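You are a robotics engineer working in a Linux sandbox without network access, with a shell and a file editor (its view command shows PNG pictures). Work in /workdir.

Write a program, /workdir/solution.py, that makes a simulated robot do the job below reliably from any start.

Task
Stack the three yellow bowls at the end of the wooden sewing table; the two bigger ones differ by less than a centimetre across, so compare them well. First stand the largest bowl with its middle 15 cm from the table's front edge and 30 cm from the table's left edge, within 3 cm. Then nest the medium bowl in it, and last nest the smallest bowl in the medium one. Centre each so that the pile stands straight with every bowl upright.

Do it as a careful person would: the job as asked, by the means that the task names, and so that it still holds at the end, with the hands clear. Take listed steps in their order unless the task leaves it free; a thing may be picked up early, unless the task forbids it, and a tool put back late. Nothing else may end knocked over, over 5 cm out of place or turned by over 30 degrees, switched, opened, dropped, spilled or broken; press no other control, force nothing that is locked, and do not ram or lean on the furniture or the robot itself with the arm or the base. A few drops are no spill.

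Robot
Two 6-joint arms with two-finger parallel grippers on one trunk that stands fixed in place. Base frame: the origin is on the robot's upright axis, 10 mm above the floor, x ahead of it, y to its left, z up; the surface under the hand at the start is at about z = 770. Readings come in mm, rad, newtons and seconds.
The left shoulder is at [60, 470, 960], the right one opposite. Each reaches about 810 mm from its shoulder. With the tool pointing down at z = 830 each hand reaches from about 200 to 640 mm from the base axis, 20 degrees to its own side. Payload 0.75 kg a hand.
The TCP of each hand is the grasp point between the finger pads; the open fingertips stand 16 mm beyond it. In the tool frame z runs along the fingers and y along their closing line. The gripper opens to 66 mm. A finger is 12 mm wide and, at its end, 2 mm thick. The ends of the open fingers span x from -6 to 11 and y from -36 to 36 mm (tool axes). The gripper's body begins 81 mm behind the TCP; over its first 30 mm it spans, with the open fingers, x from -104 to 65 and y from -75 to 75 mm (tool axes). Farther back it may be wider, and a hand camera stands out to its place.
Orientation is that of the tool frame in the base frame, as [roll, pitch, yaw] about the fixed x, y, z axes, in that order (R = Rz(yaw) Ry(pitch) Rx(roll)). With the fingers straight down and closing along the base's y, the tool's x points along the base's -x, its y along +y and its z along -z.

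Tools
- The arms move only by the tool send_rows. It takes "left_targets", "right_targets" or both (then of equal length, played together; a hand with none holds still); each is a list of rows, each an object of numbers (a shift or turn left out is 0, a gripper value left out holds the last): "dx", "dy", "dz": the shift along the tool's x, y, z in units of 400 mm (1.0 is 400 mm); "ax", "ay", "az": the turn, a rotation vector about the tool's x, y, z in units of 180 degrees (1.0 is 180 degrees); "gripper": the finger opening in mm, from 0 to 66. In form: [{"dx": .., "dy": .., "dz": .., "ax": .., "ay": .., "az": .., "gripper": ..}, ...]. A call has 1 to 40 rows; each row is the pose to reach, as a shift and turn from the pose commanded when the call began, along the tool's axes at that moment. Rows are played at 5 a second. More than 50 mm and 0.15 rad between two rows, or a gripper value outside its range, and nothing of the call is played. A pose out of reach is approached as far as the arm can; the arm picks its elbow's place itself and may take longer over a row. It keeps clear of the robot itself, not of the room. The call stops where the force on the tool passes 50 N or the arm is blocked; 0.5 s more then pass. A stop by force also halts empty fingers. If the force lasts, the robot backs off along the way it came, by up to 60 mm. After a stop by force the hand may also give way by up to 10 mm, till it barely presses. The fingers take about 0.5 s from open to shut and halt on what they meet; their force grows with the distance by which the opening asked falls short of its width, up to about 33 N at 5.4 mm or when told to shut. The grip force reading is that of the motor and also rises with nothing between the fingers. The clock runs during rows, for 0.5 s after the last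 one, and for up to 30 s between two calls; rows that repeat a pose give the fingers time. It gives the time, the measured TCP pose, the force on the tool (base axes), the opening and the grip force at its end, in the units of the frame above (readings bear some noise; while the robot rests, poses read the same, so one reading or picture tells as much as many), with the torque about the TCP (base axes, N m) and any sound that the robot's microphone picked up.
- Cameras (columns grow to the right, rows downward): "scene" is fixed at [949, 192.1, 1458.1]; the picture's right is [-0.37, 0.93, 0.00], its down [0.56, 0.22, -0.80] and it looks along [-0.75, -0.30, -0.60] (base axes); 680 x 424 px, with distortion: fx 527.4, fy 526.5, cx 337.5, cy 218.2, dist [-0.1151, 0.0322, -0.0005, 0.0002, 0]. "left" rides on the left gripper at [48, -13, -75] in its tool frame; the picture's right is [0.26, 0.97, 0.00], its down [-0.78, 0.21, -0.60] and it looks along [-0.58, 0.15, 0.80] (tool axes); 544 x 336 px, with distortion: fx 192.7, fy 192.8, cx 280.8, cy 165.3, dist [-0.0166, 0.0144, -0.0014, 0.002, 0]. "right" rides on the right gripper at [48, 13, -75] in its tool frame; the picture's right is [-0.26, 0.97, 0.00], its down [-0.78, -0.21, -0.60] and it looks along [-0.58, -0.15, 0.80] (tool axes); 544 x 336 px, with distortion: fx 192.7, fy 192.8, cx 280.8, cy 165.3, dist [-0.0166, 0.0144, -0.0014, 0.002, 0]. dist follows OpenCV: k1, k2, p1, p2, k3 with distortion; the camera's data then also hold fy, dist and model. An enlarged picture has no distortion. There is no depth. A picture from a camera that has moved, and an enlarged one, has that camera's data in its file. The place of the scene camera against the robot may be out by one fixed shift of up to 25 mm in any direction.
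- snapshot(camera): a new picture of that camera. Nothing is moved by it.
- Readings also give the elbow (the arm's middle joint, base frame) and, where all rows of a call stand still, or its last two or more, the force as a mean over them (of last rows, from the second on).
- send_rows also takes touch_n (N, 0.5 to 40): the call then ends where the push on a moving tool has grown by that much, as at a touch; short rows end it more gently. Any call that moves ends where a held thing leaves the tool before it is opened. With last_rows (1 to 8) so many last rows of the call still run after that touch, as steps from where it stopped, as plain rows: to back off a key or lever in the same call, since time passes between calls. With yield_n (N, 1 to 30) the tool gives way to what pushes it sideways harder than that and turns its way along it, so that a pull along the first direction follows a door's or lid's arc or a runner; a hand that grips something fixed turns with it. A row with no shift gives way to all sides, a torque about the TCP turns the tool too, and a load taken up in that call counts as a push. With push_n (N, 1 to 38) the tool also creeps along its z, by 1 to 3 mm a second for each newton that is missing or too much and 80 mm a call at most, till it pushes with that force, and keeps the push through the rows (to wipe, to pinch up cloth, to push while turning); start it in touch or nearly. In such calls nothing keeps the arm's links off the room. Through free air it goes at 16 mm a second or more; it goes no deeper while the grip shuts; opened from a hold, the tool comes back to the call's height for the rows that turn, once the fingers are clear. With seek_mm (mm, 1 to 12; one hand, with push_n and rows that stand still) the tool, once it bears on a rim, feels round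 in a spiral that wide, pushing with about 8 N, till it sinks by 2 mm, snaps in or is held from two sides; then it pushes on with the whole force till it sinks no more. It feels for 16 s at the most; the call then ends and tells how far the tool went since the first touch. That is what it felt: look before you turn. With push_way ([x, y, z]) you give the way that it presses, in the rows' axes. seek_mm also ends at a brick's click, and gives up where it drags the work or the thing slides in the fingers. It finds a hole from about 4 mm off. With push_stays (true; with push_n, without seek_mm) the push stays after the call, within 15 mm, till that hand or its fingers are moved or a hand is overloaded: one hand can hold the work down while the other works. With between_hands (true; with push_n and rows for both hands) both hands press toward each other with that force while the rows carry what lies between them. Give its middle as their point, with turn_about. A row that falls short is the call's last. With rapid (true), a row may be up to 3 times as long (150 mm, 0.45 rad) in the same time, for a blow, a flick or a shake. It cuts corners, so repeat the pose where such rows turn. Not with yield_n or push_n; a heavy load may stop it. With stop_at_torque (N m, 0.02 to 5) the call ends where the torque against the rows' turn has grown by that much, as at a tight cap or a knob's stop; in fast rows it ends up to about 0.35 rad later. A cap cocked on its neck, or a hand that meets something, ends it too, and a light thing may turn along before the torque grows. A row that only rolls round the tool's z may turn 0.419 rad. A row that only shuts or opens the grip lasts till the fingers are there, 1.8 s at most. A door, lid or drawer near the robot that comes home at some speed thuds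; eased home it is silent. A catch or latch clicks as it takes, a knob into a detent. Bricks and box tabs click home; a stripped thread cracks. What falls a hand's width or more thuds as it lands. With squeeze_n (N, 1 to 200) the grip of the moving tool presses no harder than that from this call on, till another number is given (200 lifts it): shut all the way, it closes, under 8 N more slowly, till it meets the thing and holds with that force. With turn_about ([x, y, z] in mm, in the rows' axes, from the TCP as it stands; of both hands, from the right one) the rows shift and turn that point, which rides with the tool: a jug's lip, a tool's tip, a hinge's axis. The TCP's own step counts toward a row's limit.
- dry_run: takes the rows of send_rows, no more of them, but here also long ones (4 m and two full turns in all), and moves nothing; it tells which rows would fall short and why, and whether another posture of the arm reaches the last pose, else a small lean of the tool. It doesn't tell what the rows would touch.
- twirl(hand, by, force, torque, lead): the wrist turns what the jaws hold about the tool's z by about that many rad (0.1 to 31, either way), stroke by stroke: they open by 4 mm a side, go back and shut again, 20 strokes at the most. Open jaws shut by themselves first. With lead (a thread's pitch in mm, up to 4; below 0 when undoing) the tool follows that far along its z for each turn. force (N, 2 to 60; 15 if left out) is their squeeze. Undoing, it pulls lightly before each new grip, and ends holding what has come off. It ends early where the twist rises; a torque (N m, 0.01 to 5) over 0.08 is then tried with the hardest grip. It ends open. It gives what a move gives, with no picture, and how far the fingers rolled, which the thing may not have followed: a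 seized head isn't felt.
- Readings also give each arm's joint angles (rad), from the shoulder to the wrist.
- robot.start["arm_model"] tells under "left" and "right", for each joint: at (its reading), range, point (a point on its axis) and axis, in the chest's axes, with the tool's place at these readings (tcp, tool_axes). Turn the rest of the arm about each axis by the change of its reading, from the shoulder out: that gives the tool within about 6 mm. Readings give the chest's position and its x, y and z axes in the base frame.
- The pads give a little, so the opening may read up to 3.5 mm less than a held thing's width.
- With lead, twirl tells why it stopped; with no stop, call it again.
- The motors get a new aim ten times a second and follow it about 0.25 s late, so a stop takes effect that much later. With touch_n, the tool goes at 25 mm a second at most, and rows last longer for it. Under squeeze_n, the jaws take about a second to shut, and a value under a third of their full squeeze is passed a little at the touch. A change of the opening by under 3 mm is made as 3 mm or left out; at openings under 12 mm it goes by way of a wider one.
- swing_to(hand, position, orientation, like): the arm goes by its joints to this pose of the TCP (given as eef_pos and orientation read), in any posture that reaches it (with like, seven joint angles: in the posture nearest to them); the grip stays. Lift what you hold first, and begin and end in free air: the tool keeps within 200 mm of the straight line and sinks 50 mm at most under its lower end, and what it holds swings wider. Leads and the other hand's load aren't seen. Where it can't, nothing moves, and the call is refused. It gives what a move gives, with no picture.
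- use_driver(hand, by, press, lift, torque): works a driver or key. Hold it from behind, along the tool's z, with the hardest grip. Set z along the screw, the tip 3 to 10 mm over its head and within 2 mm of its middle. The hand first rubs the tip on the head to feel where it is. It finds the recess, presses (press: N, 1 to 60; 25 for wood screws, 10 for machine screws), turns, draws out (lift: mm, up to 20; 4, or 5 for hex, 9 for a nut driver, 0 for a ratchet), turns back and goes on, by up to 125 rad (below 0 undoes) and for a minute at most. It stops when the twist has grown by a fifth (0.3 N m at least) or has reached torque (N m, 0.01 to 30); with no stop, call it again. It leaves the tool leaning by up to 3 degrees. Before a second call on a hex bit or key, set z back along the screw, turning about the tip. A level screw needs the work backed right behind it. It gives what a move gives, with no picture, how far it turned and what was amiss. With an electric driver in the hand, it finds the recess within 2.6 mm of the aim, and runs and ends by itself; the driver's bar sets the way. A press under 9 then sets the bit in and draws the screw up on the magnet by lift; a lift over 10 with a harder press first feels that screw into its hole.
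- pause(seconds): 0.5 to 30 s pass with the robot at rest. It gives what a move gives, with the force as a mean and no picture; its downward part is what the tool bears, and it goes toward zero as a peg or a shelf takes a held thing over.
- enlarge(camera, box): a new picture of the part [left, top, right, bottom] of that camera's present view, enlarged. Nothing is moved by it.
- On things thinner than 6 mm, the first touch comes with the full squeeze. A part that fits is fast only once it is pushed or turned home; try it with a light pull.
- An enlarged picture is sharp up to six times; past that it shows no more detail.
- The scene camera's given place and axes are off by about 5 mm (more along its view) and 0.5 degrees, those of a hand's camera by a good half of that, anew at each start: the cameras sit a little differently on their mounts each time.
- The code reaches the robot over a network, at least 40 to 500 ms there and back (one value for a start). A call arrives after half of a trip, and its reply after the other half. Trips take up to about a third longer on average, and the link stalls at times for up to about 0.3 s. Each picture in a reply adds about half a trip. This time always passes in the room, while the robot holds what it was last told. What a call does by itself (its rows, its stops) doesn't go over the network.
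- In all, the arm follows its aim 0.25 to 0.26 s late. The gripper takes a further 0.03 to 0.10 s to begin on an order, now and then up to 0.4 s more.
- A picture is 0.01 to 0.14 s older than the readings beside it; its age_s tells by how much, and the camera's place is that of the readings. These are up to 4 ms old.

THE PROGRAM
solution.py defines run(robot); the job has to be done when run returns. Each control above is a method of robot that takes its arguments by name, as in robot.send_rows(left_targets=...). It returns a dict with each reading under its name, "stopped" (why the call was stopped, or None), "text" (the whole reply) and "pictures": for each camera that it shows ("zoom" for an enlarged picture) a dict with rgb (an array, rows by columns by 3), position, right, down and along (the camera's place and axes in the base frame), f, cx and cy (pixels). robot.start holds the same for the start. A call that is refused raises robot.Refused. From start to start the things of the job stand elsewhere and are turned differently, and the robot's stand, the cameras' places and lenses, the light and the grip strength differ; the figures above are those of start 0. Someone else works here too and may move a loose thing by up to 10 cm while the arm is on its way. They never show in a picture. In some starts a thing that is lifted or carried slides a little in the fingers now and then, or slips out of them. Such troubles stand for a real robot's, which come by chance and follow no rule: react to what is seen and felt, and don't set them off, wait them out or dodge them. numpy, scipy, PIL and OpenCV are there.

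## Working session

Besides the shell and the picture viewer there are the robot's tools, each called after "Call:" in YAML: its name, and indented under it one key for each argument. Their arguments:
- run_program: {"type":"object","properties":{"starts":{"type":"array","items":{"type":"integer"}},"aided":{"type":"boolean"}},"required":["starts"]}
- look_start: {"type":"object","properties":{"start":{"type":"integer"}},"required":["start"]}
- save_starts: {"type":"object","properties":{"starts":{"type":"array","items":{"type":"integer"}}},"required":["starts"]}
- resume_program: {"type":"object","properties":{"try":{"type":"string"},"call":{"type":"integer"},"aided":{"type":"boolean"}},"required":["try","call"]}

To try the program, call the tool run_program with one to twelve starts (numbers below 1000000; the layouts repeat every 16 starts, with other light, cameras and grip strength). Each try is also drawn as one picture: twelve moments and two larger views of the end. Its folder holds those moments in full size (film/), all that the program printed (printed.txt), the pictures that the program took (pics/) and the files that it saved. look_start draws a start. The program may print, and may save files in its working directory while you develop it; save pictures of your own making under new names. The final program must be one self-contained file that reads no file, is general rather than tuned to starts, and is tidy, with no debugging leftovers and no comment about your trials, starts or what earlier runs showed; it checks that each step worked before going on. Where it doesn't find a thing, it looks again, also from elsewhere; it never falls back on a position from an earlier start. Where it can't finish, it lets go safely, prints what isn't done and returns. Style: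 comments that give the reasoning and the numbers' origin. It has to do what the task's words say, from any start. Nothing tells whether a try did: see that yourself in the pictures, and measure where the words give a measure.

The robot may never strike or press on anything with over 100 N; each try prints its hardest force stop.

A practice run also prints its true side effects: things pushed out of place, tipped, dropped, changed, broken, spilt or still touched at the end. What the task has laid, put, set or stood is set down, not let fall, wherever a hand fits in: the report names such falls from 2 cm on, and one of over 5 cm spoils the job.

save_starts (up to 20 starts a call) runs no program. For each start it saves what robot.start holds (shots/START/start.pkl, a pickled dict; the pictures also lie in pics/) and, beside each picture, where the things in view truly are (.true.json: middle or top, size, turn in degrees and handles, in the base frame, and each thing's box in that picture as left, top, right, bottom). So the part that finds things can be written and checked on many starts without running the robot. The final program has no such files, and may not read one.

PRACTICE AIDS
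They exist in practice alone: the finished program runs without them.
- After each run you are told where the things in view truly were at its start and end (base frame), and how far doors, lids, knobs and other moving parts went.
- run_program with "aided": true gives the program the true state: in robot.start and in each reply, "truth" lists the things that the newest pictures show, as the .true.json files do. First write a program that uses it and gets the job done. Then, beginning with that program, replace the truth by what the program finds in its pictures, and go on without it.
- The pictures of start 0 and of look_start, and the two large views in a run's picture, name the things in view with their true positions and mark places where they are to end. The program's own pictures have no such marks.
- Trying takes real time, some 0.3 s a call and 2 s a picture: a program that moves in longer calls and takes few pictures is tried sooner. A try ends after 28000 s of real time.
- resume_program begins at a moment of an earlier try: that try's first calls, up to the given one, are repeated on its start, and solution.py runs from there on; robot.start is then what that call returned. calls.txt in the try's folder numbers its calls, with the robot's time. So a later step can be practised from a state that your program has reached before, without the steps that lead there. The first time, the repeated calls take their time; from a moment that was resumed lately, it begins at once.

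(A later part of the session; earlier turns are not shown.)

```bash
cd /workdir && ls dev && wc -l dev/vis.py dev/job.py dev/wrap.py && cat dev/job.py
```

```text
a.png
an2.py
an3.py
b.png
base.py
cams.py
cams2.py
col.py
common.py
drop.py
ds
ds.pkl
ds.py
ds2.py
ds3.py
e2.py
e3.py
exp_head.py
few.py
goals.pkl
goals.py
h0.png
job.py
kin.py
lastz.py
lg.sh
list.py
list2.py
list3.py
m0.png
m1.png
m2.png
m3.png
mk.sh
mkexp.sh
mkres.py
mkres2.py
mkrun.py
mont.py
n0.png
n1.png
n2.png
n3.png
n4.png
old
ov.py
rp.py
sh2.py
shape.py
shape1.py
shc.py
summ.py
t1.py
t10.py
t11.py
t12.py
t13.py
t14.py
t15.py
t16.py
t17.py
t18.py
t19.py
t2.py
t20.py
t21.py
t22.py
t23.py
t3.py
t4.py
t5.py
t6.py
t7.py
t8.py
t9.py
truth.pkl
v1.py
vis.py
vis2.py
vis3.py
wrap.py
x1.py
x2.py
x3.py
zooms.pkl
  463 dev/vis.py
  582 dev/job.py
   89 dev/wrap.py
 1134 total


# -------------------------------------------------------------------------------------- moving

class Arm:
    """One arm with its gripper and its camera."""

    # Friction holds the shoulder and the elbow this far short of their aim.
    SLACK = np.radians([0.95, 0.4])

    def __init__(self, robot, name):
        self.robot, self.name = robot, name
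        self.side = 1 if name == "left" else -1
        model = robot.start["arm_model"][name]
        chain = np.array([model["point"][k] for k in (1, 3, 5)] + [model["tcp"]]) + robot.start["chest position"]
        self.shoulder = chain[0]
        self.upper, self.fore, self.hand = np.linalg.norm(np.diff(chain, axis=0), axis=1)
        self.slack = np.zeros(2)    # -1 to 1: the way that shoulder and elbow turned last
        self.skew = np.zeros(3)     # rotation vector from the tool as read to the true one, in the arm's plane
        self.wood = None            # the table's yellowness in this camera
        self.load = None            # the bowl in the fingers, in tool axes
        self.origin = None          # where that bowl stood
        self.read(robot.start)

    def read(self, reply):
        roll, pitch, yaw = reply[self.name + "_orientation"]
        self.read_axes = rotation([0, 0, yaw]) @ rotation([0, pitch, 0]) @ rotation([roll, 0, 0])
        self.position = np.array(reply[self.name + "_eef_pos"], float)
        self.opening = reply[self.name + "_grip_width"]

    def homeward(self, point):
        return unit(flat(self.shoulder - point))

    def plane(self, position):
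        """Axes that swing with the arm. Its joints' errors do so too, however the hand is rolled."""
        return np.column_stack([self.homeward(position), np.cross(UP, self.homeward(position)), UP])

    def correction(self, position):
        return rotation(self.plane(position) @ self.skew)

    @property
    def axes(self):
        return self.correction(self.position) @ self.read_axes

    def chain(self, position, axes):
        """Shoulder, elbow, wrist and TCP for a pose of the tool."""
        wrist = position - self.hand * axes[:, 2]
        line = wrist - self.shoulder
        span = min(np.linalg.norm(line), self.upper + self.fore - 0.1)
        rise = np.arccos(np.clip((self.upper ** 2 + span ** 2 - self.fore ** 2) / (2 * self.upper * span), -1, 1))
        elbow = self.shoulder + self.upper * rotation(rise * unit(np.cross(line, UP))) @ unit(line)
        return np.array([self.shoulder, elbow, wrist, position])

    def pitches(self, position, axes):
        """The angles of shoulder and elbow for a pose of the tool."""
        shoulder, elbow, wrist, _ = self.chain(position, axes)
        ahead = unit(flat(wrist - shoulder))
        upper, fore = (np.arctan2(link[2], link @ ahead) for link in (elbow - shoulder, wrist - elbow))
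        return np.array([upper, fore - upper])

    def aim(self, position, axes):
        """The pose to ask for, so that the arm comes to rest at this one despite its friction."""
        shoulder, elbow, wrist, _ = self.chain(position, axes)
        hinge = unit(np.cross(wrist - shoulder, UP))
        for pivot, angle in zip((shoulder, elbow), self.slack * self.SLACK):
            turn = rotation(angle * hinge)
            position, axes = pivot + turn @ (position - pivot), turn @ axes
        return position, axes

    @staticmethod
    def row(origin, frame, position, axes):
        values = np.r_[frame.T @ (position - origin) / 400, rotation_vector(frame.T @ axes) / np.pi]
        return dict(zip(("dx", "dy", "dz", "ax", "ay", "az"), values.tolist()))

    def move(self, position, axes=None, opening=None, step=25.0, dwell=1):
        """Go straight to a pose in rows of this many mm, and check the arrival and the load.

        A row of 25 mm or 0.1 rad stays within the robot's limits even where the slack changes sides.
        """
        shift = position - self.position
        turn = np.zeros(3) if axes is None else rotation_vector((self.correction(position) @ self.read_axes).T @ axes)
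        count = min(int(max(np.linalg.norm(shift), 250 * np.linalg.norm(turn)) / step) + 1, 40 - dwell)
        origin, frame = self.aim(self.position, self.read_axes)
        before = self.pitches(self.position, self.read_axes)
        rows = []
        for share in np.arange(1, count + 1) / count:
            pose = self.position + share * shift, self.read_axes @ rotation(share * turn)
            after = self.pitches(*pose)
            self.slack = np.clip(self.slack + (after - before) / np.radians(0.1), -1, 1)
            before = after
            rows.append(self.row(origin, frame, *self.aim(*pose)))
        if opening is not None:
            rows = [dict(row, gripper=opening) for row in rows]
        reply = self.robot.send_rows(**{self.name + "_targets": rows + rows[-1:] * dwell})
        self.read(reply)
        if reply["stopped"]:
            self.slack = np.zeros(2)
        if opening and self.opening > opening - 3:
            self.load = None
        if self.load and self.opening < 1.2:        # a wall reads 3 to 5 mm, empty fingers 0
            self.load = None
            raise Setback("the bowl is not in the fingers")
        if reply["stopped"] or np.linalg.norm(position - self.position) > 30:
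            raise Setback(f"the {self.name} arm fell short ({reply['stopped'] or 'no reason given'})")

    def settle(self, position, axes, within, step=10.0):
        """Move, and correct up to twice, until the tool is so many mm and about a degree from the pose."""
        for _ in range(3):
            turn = np.linalg.norm(rotation_vector(self.axes.T @ axes))
            if np.linalg.norm(position - self.position) < within and turn < 0.02:
                return
            self.move(position, axes, step=step)

    def reaches(self, position, axes):
        row = self.row(self.position, self.axes, position, axes)
        return "fall short" not in self.robot.dry_run(**{self.name + "_targets": [row]})["text"]

    def facing(self, outward, lean=LEAN, up=UP):
        """Tool axes with the fingers down, closing along outward, and the wrist leaning that way."""
        z = -np.cos(lean) * up - np.sin(lean) * outward
        y = self.side * (np.sin(lean) * up - np.cos(lean) * outward)
        return np.column_stack([np.cross(y, z), y, z])

    def pinch_pose(self, bowl, outward, depth):
        """The pose with the fingers astride the wall on that side, their tips so far below the rim."""
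        outward = unit(outward - (outward @ bowl.axis) * bowl.axis)
        axes = self.facing(outward, LEAN, bowl.axis)
        return bowl.centre + bowl.radius * (1 - WALL / 2) * outward + (depth - TIP) * axes[:, 2], axes

    def viewing_pose(self, bowl, height):
        """The pose with the fingertips so far over the rim; from 100 mm on, all the bowl is in view."""
        return self.pinch_pose(bowl, self.homeward(bowl.centre), -height)

    def look(self, table=None):
        """A picture from the hand, with the fingers masked and the known skew allowed for.

        Given the table's height, the wood's colour is taken afresh; that needs some distance.
        """
        view = View(self.robot.snapshot(camera=self.name)["pictures"][self.name], self.wood)
        for side in (1, -1):
            for part in (FINGER, KNUCKLE):
                view.hide(self.position + ((part + [0, self.opening / 2, 0]) * [1, side, 1]) @ self.read_axes.T, 7)
        turn = self.correction(self.position)
        view.position, view.axes = self.position + turn @ (view.position - self.position), view.axes @ turn.T
        if table is not None:
            view.learn_wood(table)
            self.wood = view.wood
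        return view

    def sight(self, guess, within):
        """The bowl as the hand sees it, which has to be within so many mm of the guess."""
        view = self.look()
        bowl = seek_bowl(view, guess) if within > 35 else fit_bowl(view, guess, from_hand(view, guess, 7))
        if bowl.match < 0.5 or np.linalg.norm(bowl.centre - guess.centre) > within:
            raise Setback("the bowl is not where it was seen last")
        return bowl

    def level_by(self, bowl):
        """A standing bowl is a spirit level: the tilt that it seems to have is the hand's own.

        One look is good to about 2 degrees only, so it counts little more than those before it.
        """
        turn = rotation(0.6 * rotation_vector(turn_onto(bowl.axis, UP)))
        self.skew = self.plane(self.position).T @ rotation_vector(turn @ self.correction(self.position))
        return Bowl(self.position + turn @ (bowl.centre - self.position), bowl.radius)

    def note_load(self, bowl):
        self.load = Bowl(self.axes.T @ (bowl.centre - self.position), bowl.radius, self.axes.T @ bowl.axis)

    def held(self):
        return Bowl(self.position + self.axes @ self.load.centre, self.load.radius, self.axes @ self.load.axis)

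    def grip_depth(self):
        """How far the fingertips reach below the rim of the held bowl."""
        return (self.load.centre - [0, 0, TIP]) @ self.load.axis

    def inspect_load(self):
        """Measure how the bowl hangs in the fingers; gives the picture, with that bowl masked."""
        view = self.look()
        radius = self.load.radius
        x, y, z = self.axes.T
        outward = -self.side * np.cos(LEAN) * y - np.sin(LEAN) * z
        axis = self.side * np.sin(LEAN) * y - np.cos(LEAN) * z
        fits = []
        # The pads fix the wall, but it may have slid toward the tips, and its facets may swing it round.
        for depth in (22, 9):
            guess = Bowl(self.position + (TIP - depth) * z - radius * (1 - WALL / 2) * outward, radius, axis)
            freedoms = shifts(1.5 * x, 1.5 * y, 6 * z) + turns(guess, self.position + 5 * z, 2, [x, y, 3 * axis])
            fits.append(fit_bowl(view, guess, freedoms))
        bowl = max(fits, key=lambda fit: fit.score)
        if bowl.match < 0.35:
            raise Setback("the bowl hangs askew in the fingers")
        self.note_load(bowl)
        view.hide(bowl.surface(), 6)
        return view

    def carrying_pose(self, centre, tilt=0.0):
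        """The pose that brings the held bowl's rim there, the pinched side raised by tilt (rad)."""
        outward = self.homeward(centre)
        axes = self.facing(outward)
        axes = turn_onto(axes @ self.load.axis, UP - tilt * outward) @ axes
        # The bowl tilts about a point half a radius down, where its wall meets another bowl's.
        return centre - tilt * self.load.radius / 2 * outward - axes @ self.load.centre, axes

    def release(self):
        """Open a little and draw the fingers off along the wall."""
        self.move(self.position, opening=AJAR, dwell=4)
        self.move(self.position + 50 * unit(UP - self.axes[:, 2]), step=8)

    def put_back(self):
        """Set the held bowl down where it came from, over anything of a bowl's height."""
        if apart(self.held().centre, self.origin) > 30:
            self.move(flat(self.position) + (self.origin[2] + 120) * UP, step=15)
            self.move(*self.carrying_pose(self.origin + 120 * UP), step=20)
        self.move(self.position + (self.origin[2] - self.held().centre[2] - 3) * UP, step=8)
        self.release()


# ------------------------------------------------------------------------------------- the job

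class Job:
    """Places are kept as the scene camera sees them; each pick measures an arm's offset from that."""

    def __init__(self, robot):
        self.robot = robot
        self.arms = [Arm(robot, "left"), Arm(robot, "right")]
        self.eye = np.array(robot.start["pictures"]["scene"]["position"], float)
        self.scene_shift = np.zeros(3)
        self.table = 780.0      # within a centimetre or so of the stated height; the survey measures it
        self.radii = self.goal = self.edges = None
        # Spots that the arms should not hide from the scene camera: at first, all the work area.
        self.watched = [np.array([x, y, self.table + 50]) for x in (320, 480) for y in (-220, 0, 200)]
        self.setbacks = []      # since the last step that went through
        self.undone = "the bowls are not found, and none is placed"

    @property
    def variation(self):
        """0, 1 or -1: a step that keeps failing is tried from one side and then from the other."""
        return (0, 0, 1, -1)[len(self.setbacks) % 4]

    def by_distance(self, point):
        return sorted(self.arms, key=lambda arm: apart(arm.shoulder, point))

    def park(self, arm, choice=0):
        """Take the arm to the best, second or third best of three places out of the scene camera's way."""
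        axes = arm.facing(BACK, 0)
        places = [np.array([x, arm.side * y, self.table + 260]) for x, y in ((320, 440), (150, 230), (250, 640))]

        def clearance(place):
            chain = arm.chain(place, axes)
            links = np.vstack([np.linspace(a, b, 8) for a, b in zip(chain, chain[1:])])
            # Half a bowl and half a hand make 170 mm; more than that is no gain.
            return min(170, min(distance_to_segment(links, self.eye, spot).min() for spot in self.watched))

        place = sorted(places, key=clearance, reverse=True)[choice]
        # First up, over a cocked bowl (170 mm), and a little homeward, for a stretched arm's sake.
        rise = self.table + 210 - arm.position[2]
        if rise > 15:
            arm.move(arm.position + rise * (UP + 0.3 * arm.homeward(arm.position)), step=15)
        if np.linalg.norm(place - arm.position) > 30 or degrees_between(arm.axes[:, 1], axes[:, 1]) > 20:
            arm.move(place, axes, WIDE)

    def scene_view(self):
        view = View(self.robot.snapshot(camera="scene")["pictures"]["scene"])
        view.position += self.scene_shift
        view.learn_wood(self.table)
        return view

    def close_up(self, scene, bowl):
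        """A bowl as measured in an enlarged picture, and whether it is beyond doubt.

        That tells radii a few tenths of a millimetre apart.
        """
        pixels = scene.project(bowl.surface())
        half = min(0.85 * np.ptp(pixels, axis=0).max() / scene.size[1], 0.5) * scene.size
        middle = np.clip((pixels.max(0) + pixels.min(0)) / 2, half, scene.size - half)
        box = np.r_[middle - half, middle + half].astype(int).tolist()
< truncated lines 368-399 >
...nd(view, fit, spread)) for fit in fits]
        # A wrong size fits as well, but at a wrong height.
        bowl = fits[np.argmax([fit.score - abs(fit.centre - guess.centre)[2] / 400 for fit, guess in zip(fits, guesses)])]
        if bowl.match < 0.75 or bowl.seen < 0.5 or patterned(view, bowl):
            return None
        # Of a standing bowl, the scene camera has the better measure, if it got the size right.
        if not bowl.tipped and doubt.match > 0.55 and abs(doubt.radius / bowl.radius - 1) < 0.07:
            bowl.centre, bowl.holds = doubt.centre, doubt.holds
        return bowl

    def take_stock(self):
        """The bowls on the table, the pile or else the largest first; or one that is tipped, alone."""
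        def new(bowl, known):
            return all(apart(bowl.centre, other.centre) > other.radius + 20 for other in known)

        def count():
            return sum(1 + bowl.holds for bowl in bowls)

        # An arm may hide a bowl, or part of one: look again with the arms elsewhere.
        bowls, doubts, examined = [], [], []
        for choice in range(3):
            if count() < 3:
                for arm in self.arms:
                    self.park(arm, choice)
                scene = self.scene_view()
                for bowl in find_bowls(scene, self.table):
                    if new(bowl, bowls):
                        bowl, sure = self.close_up(scene, bowl)
                        (bowls if sure else doubts).append(bowl)
        # The hands look at what is left in doubt, into the pile, and for what the scene camera can't see.
        doubts = sorted(doubts, key=lambda bowl: -bowl.match) + [bowl for bowl in bowls if bowl.holds]
        lookouts = [(arm, y * arm.side) for y in (240, 400, 80) for arm in self.arms]
        while count() < 3 and (doubts or lookouts):
            if not doubts:
                arm, y = lookouts.pop(0)
                found = find_bowls(self.overview(arm, 380, y), self.table)
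                doubts = [bowl for bowl in found if bowl.match > 0.5 and new(bowl, bowls)]
                self.park(arm)
            elif new(doubt := doubts.pop(0), examined):
                examined.append(doubt)
                bowl = self.examine(doubt)
                if bowl and bowl.tipped:
                    return [bowl]
                if bowl and new(bowl, bowls):
                    bowls.append(bowl)
        if count() != 3:
            raise Setback(f"{count()} bowls are seen standing straight, not 3")
        return sorted(bowls, key=lambda bowl: (-bowl.holds, -bowl.radius))

    def survey(self, bowls):
        """Measure the table's height, the bowls' true sizes and the place for the pile."""
        bowls = sorted(bowls, key=lambda bowl: -bowl.centre[1])
        left, right = self.arms
        views = []
        # A near look by each hand ties the bowls to the arms and shows how that hand is tilted.
        for arm, bowl in ((right, bowls[-1]), (left, bowls[0])):
            arm.move(*arm.viewing_pose(bowl, 130), WIDE)
            views.append(arm.look(self.table))
            seen = seek_bowl(views[-1], bowl)
            if seen.match > 0.6:
                arm.level_by(seen)
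            self.park(right)
        # From over the table's left end, the left hand sees the corner and all bowls in one picture.
        x, y = min(bowl.centre[0] for bowl in bowls), bowls[0].centre[1] + 40 * self.variation
        views += [self.overview(left, x + 35, y + 30), self.overview(left, x + 5, y + 80)]
        self.park(left)

        matches = [match_bowls(view, bowls) for view in views]
        eye = self.eye + self.scene_shift
        scale, shift = reconcile(eye, views, matches)
        bowls = [Bowl(eye + shift + scale * (bowl.centre - eye), scale * bowl.radius) for bowl in bowls]
        self.scene_shift += shift
        self.table = bowls[0].centre[2] - HEIGHT * bowls[0].radius

        # It takes two bowls to tell how a hand's camera is turned. Each picture votes with the length
        # of edge it shows, and those within 18 mm of the best-backed place are averaged.
        usable = [view for view, pairs in zip(views[2:], matches[2:]) if len(pairs) > 1] + [self.scene_view()]
        corners, edges, lengths = map(np.array, zip(*(find_corner(view, self.table, bowls) for view in usable)))
        goals = corners + FROM_FRONT * edges[:, 0] - FROM_LEFT * edges[:, 1]
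        votes = (apart(goals[:, None], goals) < 18) * lengths
        best = np.argmax(votes.sum(1))
        if votes[best].sum() < 100:
            raise Setback("the table's corner can't be made out")
        self.goal, self.edges = np.average(goals, axis=0, weights=votes[best]), edges[best]
        self.radii = sorted((bowl.radius for bowl in bowls), reverse=True)
        self.watched = [bowl.middle for bowl in bowls] + [self.goal + 50 * UP]

    def choose_side(self, arm, bowl, others, depth):
        """The side to pinch: toward the shoulder, as far as the other bowls and the edges allow."""
        def cost(outward):
            position, axes = arm.pinch_pose(bowl, outward, depth)
            # The open outer finger and its knuckle reach 25 to 70 mm out from the wall.
            finger = position + np.outer([25, 70], outward)
            room = [apart(finger, other.centre).min() - other.radius - 15 for other in others]
            body = position + BODY @ axes.T
            room.append(np.maximum(body[:, 0] - DECK_FRONT, body[:, 2] - DECK_TOP).min())
            # A bowl held by its rim falls toward the fingers, so there should be table on that side.
            behind, leftward = self.edges @ (bowl.centre + 50 * outward - self.goal)
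            brink = max(0, 65 - min(FROM_FRONT + behind, FROM_LEFT - leftward))
            return degrees_between(outward, liked) + 10 * max(0, 25 - min(room)) + 3 * brink

        liked = rotation(0.5 * self.variation * UP) @ arm.homeward(bowl.centre)
        sides = [np.array([np.cos(a), np.sin(a), 0]) for a in np.radians(np.arange(90, 271, 10))]
        for outward in sorted(sides, key=cost):
            if arm.reaches(*arm.pinch_pose(bowl, outward, depth)):
                return outward
        raise Setback("the bowl is out of reach")

    def pick(self, target, others, depth, lift):
        """Pinch a bowl and lift it; gives the arm, and its offset from the scene camera's places."""
        arm = self.by_distance(target.centre)[0]
        outward = self.choose_side(arm, target, others, depth)
        bowl = target
        # Come down along the wall, looking with the whole bowl in view, just over the rim and astride it.
        for back, step, within in ((120, 25, 45), (40, 15, 15), (0, 10, 10)):
            position, axes = arm.pinch_pose(bowl, outward, depth)
            arm.move(position - back * axes[:, 2], axes, APPROACH, step)
            seen = arm.sight(bowl, within)
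            bowl = arm.level_by(seen) if back else Bowl((seen.centre + bowl.centre) / 2, bowl.radius)
        arm.settle(*arm.pinch_pose(bowl, outward, depth), within=3)
        arm.origin = bowl.centre
        arm.note_load(bowl)
        arm.move(arm.position, opening=0, dwell=4)
        arm.move(arm.position + lift * UP, step=10)
        arm.inspect_load()
        if arm.grip_depth() < depth / 2:
            raise Setback("the bowl has slid toward the fingertips")
        return arm, bowl.centre - target.centre

    @staticmethod
    def carry_low(arm, offset, spot, others, lift):
        """Take the held bowl over a spot, no higher than it must go: should it slip, it hardly falls."""
        radius, start = arm.load.radius, arm.origin - offset + lift * UP
        height = start[2]
        for other in others:
            # The bowl narrows downward: go so high that it passes each rim on the way by 15 mm.
            room = distance_to_segment(flat(other.centre), flat(start), flat(spot)) - other.radius - 15
            if room < radius:
                over = np.interp(room / radius, PROFILE[::-1, 0], -PROFILE[::-1, 1], left=HEIGHT + 0.2)
                height = max(height, other.centre[2] + over * radius)
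        if height > start[2] + 3:
            arm.move(arm.position + (height - start[2]) * UP, step=15)
        arm.move(*arm.carrying_pose(flat(spot) + height * UP + offset), step=20 if lift == LIFT else 6)

    def stand(self, bowl, spot, others):
        """Stand a bowl, with whatever is nested in it, on a spot of the table."""
        lift = SKIM if bowl.holds or apart(bowl.centre, spot) < 40 else LIFT
        arm, offset = self.pick(bowl, others, BRIM if bowl.holds == 2 else DEEP, lift)
        self.carry_low(arm, offset, spot, others, lift)
        arm.inspect_load()
        centre = spot + offset + HEIGHT * bowl.radius * UP
        arm.settle(*arm.carrying_pose(centre + SKIM * UP), within=3)
        arm.move(*arm.carrying_pose(centre - UP), step=5)
        arm.release()

    def clear_away(self, bowl, others):
        """Stand a bowl beside the place for the pile, with room for a finger between them."""
        def cost(spot):
            room = min(apart(spot, other.centre) - other.radius - bowl.radius for other in others)
            return apart(spot, bowl.centre) + 50 * max(0, 20 - room)

        spots = [self.goal + [x, y] @ self.edges for x in (0, -60) for y in (185, -185, -260, -335)]
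        self.stand(bowl, min(spots, key=cost), others)

    def nest(self, bowl, pile, others):
        """Lower a bowl into the pile, steering by both rims in the same picture."""
        nested = pile.holds
        arm, offset = self.pick(bowl, others, SHALLOW, LIFT)
        # A bowl that slips from the pile's height rolls on toward the side it was held by. So it is
        # raised beside the pile and half behind it, where there is most table on that side.
        beside = (pile.radius + bowl.radius + 25) * np.array([0.55, 0.84 * arm.side]) @ self.edges
        self.carry_low(arm, offset, pile.centre + beside, others, LIFT)
        arm.inspect_load()
        pile = Bowl(pile.centre + offset, pile.radius)
        above = pile.centre + (HEIGHT * bowl.radius + 20 + 5 * nested) * UP     # the foot 20 mm over the top rim
        arm.move(arm.position + (above - arm.held().centre) * UP, step=20)
        arm.move(*arm.carrying_pose(above), step=20)
        seat = HEIGHT * (bowl.radius - pile.radius) + FLOORS[nested] * pile.radius
        # The walls leave 15 mm of play at 70 mm over the seat, and 6 mm at 35.
        for height, spread in ((70, 4), (35, 2)):
            seen = fit_bowl(arm.inspect_load(), pile, shifts(*np.diag([spread, spread, 2])))
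            if seen.match < 0.45 or apart(seen.centre, pile.centre) > 20:
                raise Setback("the pile is not where it was seen last")
            pile = seen
            arm.settle(*arm.carrying_pose(pile.centre + (seat + height) * UP), within=spread)
        # No finger fits between seated bowls, so the bowl slides down the last 12 mm by itself, with
        # the pinched side a little higher. The two big ones would wedge even a fingertip, and the
        # pile would come up with it, so that stays 4 mm over the large bowl's rim.
        position, axes = arm.carrying_pose(pile.centre + (seat + 12) * UP, np.radians(4))
        if not nested:
            position[2] = max(position[2], pile.centre[2] + TIP + 4)
        arm.settle(position, axes, within=2.5, step=5)
        arm.release()

    def set_upright(self, bowl):
        """Roll a tipped bowl back onto its foot with the fingertips."""
        arm = self.by_distance(bowl.centre)[0]
        axes = arm.facing(arm.homeward(bowl.centre))

        def beside_top(ahead, height):
            top = bowl.centre + bowl.radius * unit(UP - bowl.axis[2] * bowl.axis)
            return top + ahead * unit(flat(bowl.axis)) + height * UP - TIP * axes[:, 2]

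        if bowl.surface()[:, 2].min() > self.table + PERCH / 2 * bowl.radius:
            # Cocked in the pile, it would drag that along if pulled. Stroked down its back, it drops in.
            stroke = [(-14, -10), (-14, -55)]
        else:
            # Hook the top of the rim. By PROFILE, the weight comes over the foot after 0.6 radii.
            stroke = [(35, -25), (-0.8 * bowl.radius, -25)]
        for height, within in ((80, 35), (30, 20)):
            arm.move(beside_top(35, height), axes, AJAR)
            bowl = arm.sight(bowl, within)
        for point in [(stroke[0][0], 20)] + stroke:
            arm.move(beside_top(*point), axes, 0, step=6)

    def step(self):
        """Look at the table and do what is due next; gives True once nothing is."""
        bowls = self.take_stock()
        if bowls[0].tipped:
            self.undone = "a bowl lies on its side, and the pile is not finished"
            self.set_upright(bowls[0])
            raise Setback("a bowl was tipped")
        if self.goal is None:
            self.undone = "the place for the pile is not found, and no bowl is placed"
            return self.survey(bowls)

        pile, loose = bowls[0], bowls[1:]
        for bowl, radius in zip(bowls, self.radii[:1] + self.radii[1 + pile.holds:]):
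            if abs(bowl.radius / radius - 1) > 0.08:
                raise Setback("the bowls on the table are not of the expected sizes")
            bowl.radius, bowl.axis = radius, UP

        def besides(bowl):
            return [other for other in bowls if other is not bowl]

        miss = apart(pile.centre, self.goal)
        missing = ("no bowl is nested", "the small bowl is not nested", "all are nested")[pile.holds]
        self.undone = f"the large bowl was last seen {miss:.0f} mm from its place; {missing}"
        if miss > LEEWAY[pile.holds]:
            for bowl in loose:
                if apart(bowl.centre, self.goal) < pile.radius + bowl.radius + 8:
                    return self.clear_away(bowl, besides(bowl))
            return self.stand(pile, self.goal, loose)
        if loose:
            return self.nest(loose[0], pile, besides(loose[0]))
        return True


def run(robot):
    job = Job(robot)
    troubles = (Setback, robot.Refused)
    # Five rounds do it: survey, three bowls and the last look. The rest are for setbacks.
    for _ in range(24):
        try:
            for arm in job.arms:
                if arm.load:
                    arm.put_back()
            if job.step():
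                print("Done: the three bowls stand nested at their place.")
                return
            job.setbacks.clear()
        except troubles as trouble:
            print(f"Setback: {trouble}.")
            job.setbacks.append(str(trouble))
            if job.setbacks.count(str(trouble)) == 5:     # no longer chance; trying on won't mend it
                break
    for arm in job.arms:
        try:
            if arm.load:
                arm.put_back()
            job.park(arm)
        except troubles as trouble:
            print(f"The {arm.name} hand is not clear: {trouble}.")
    print(f"Not done: {job.undone}.")
```

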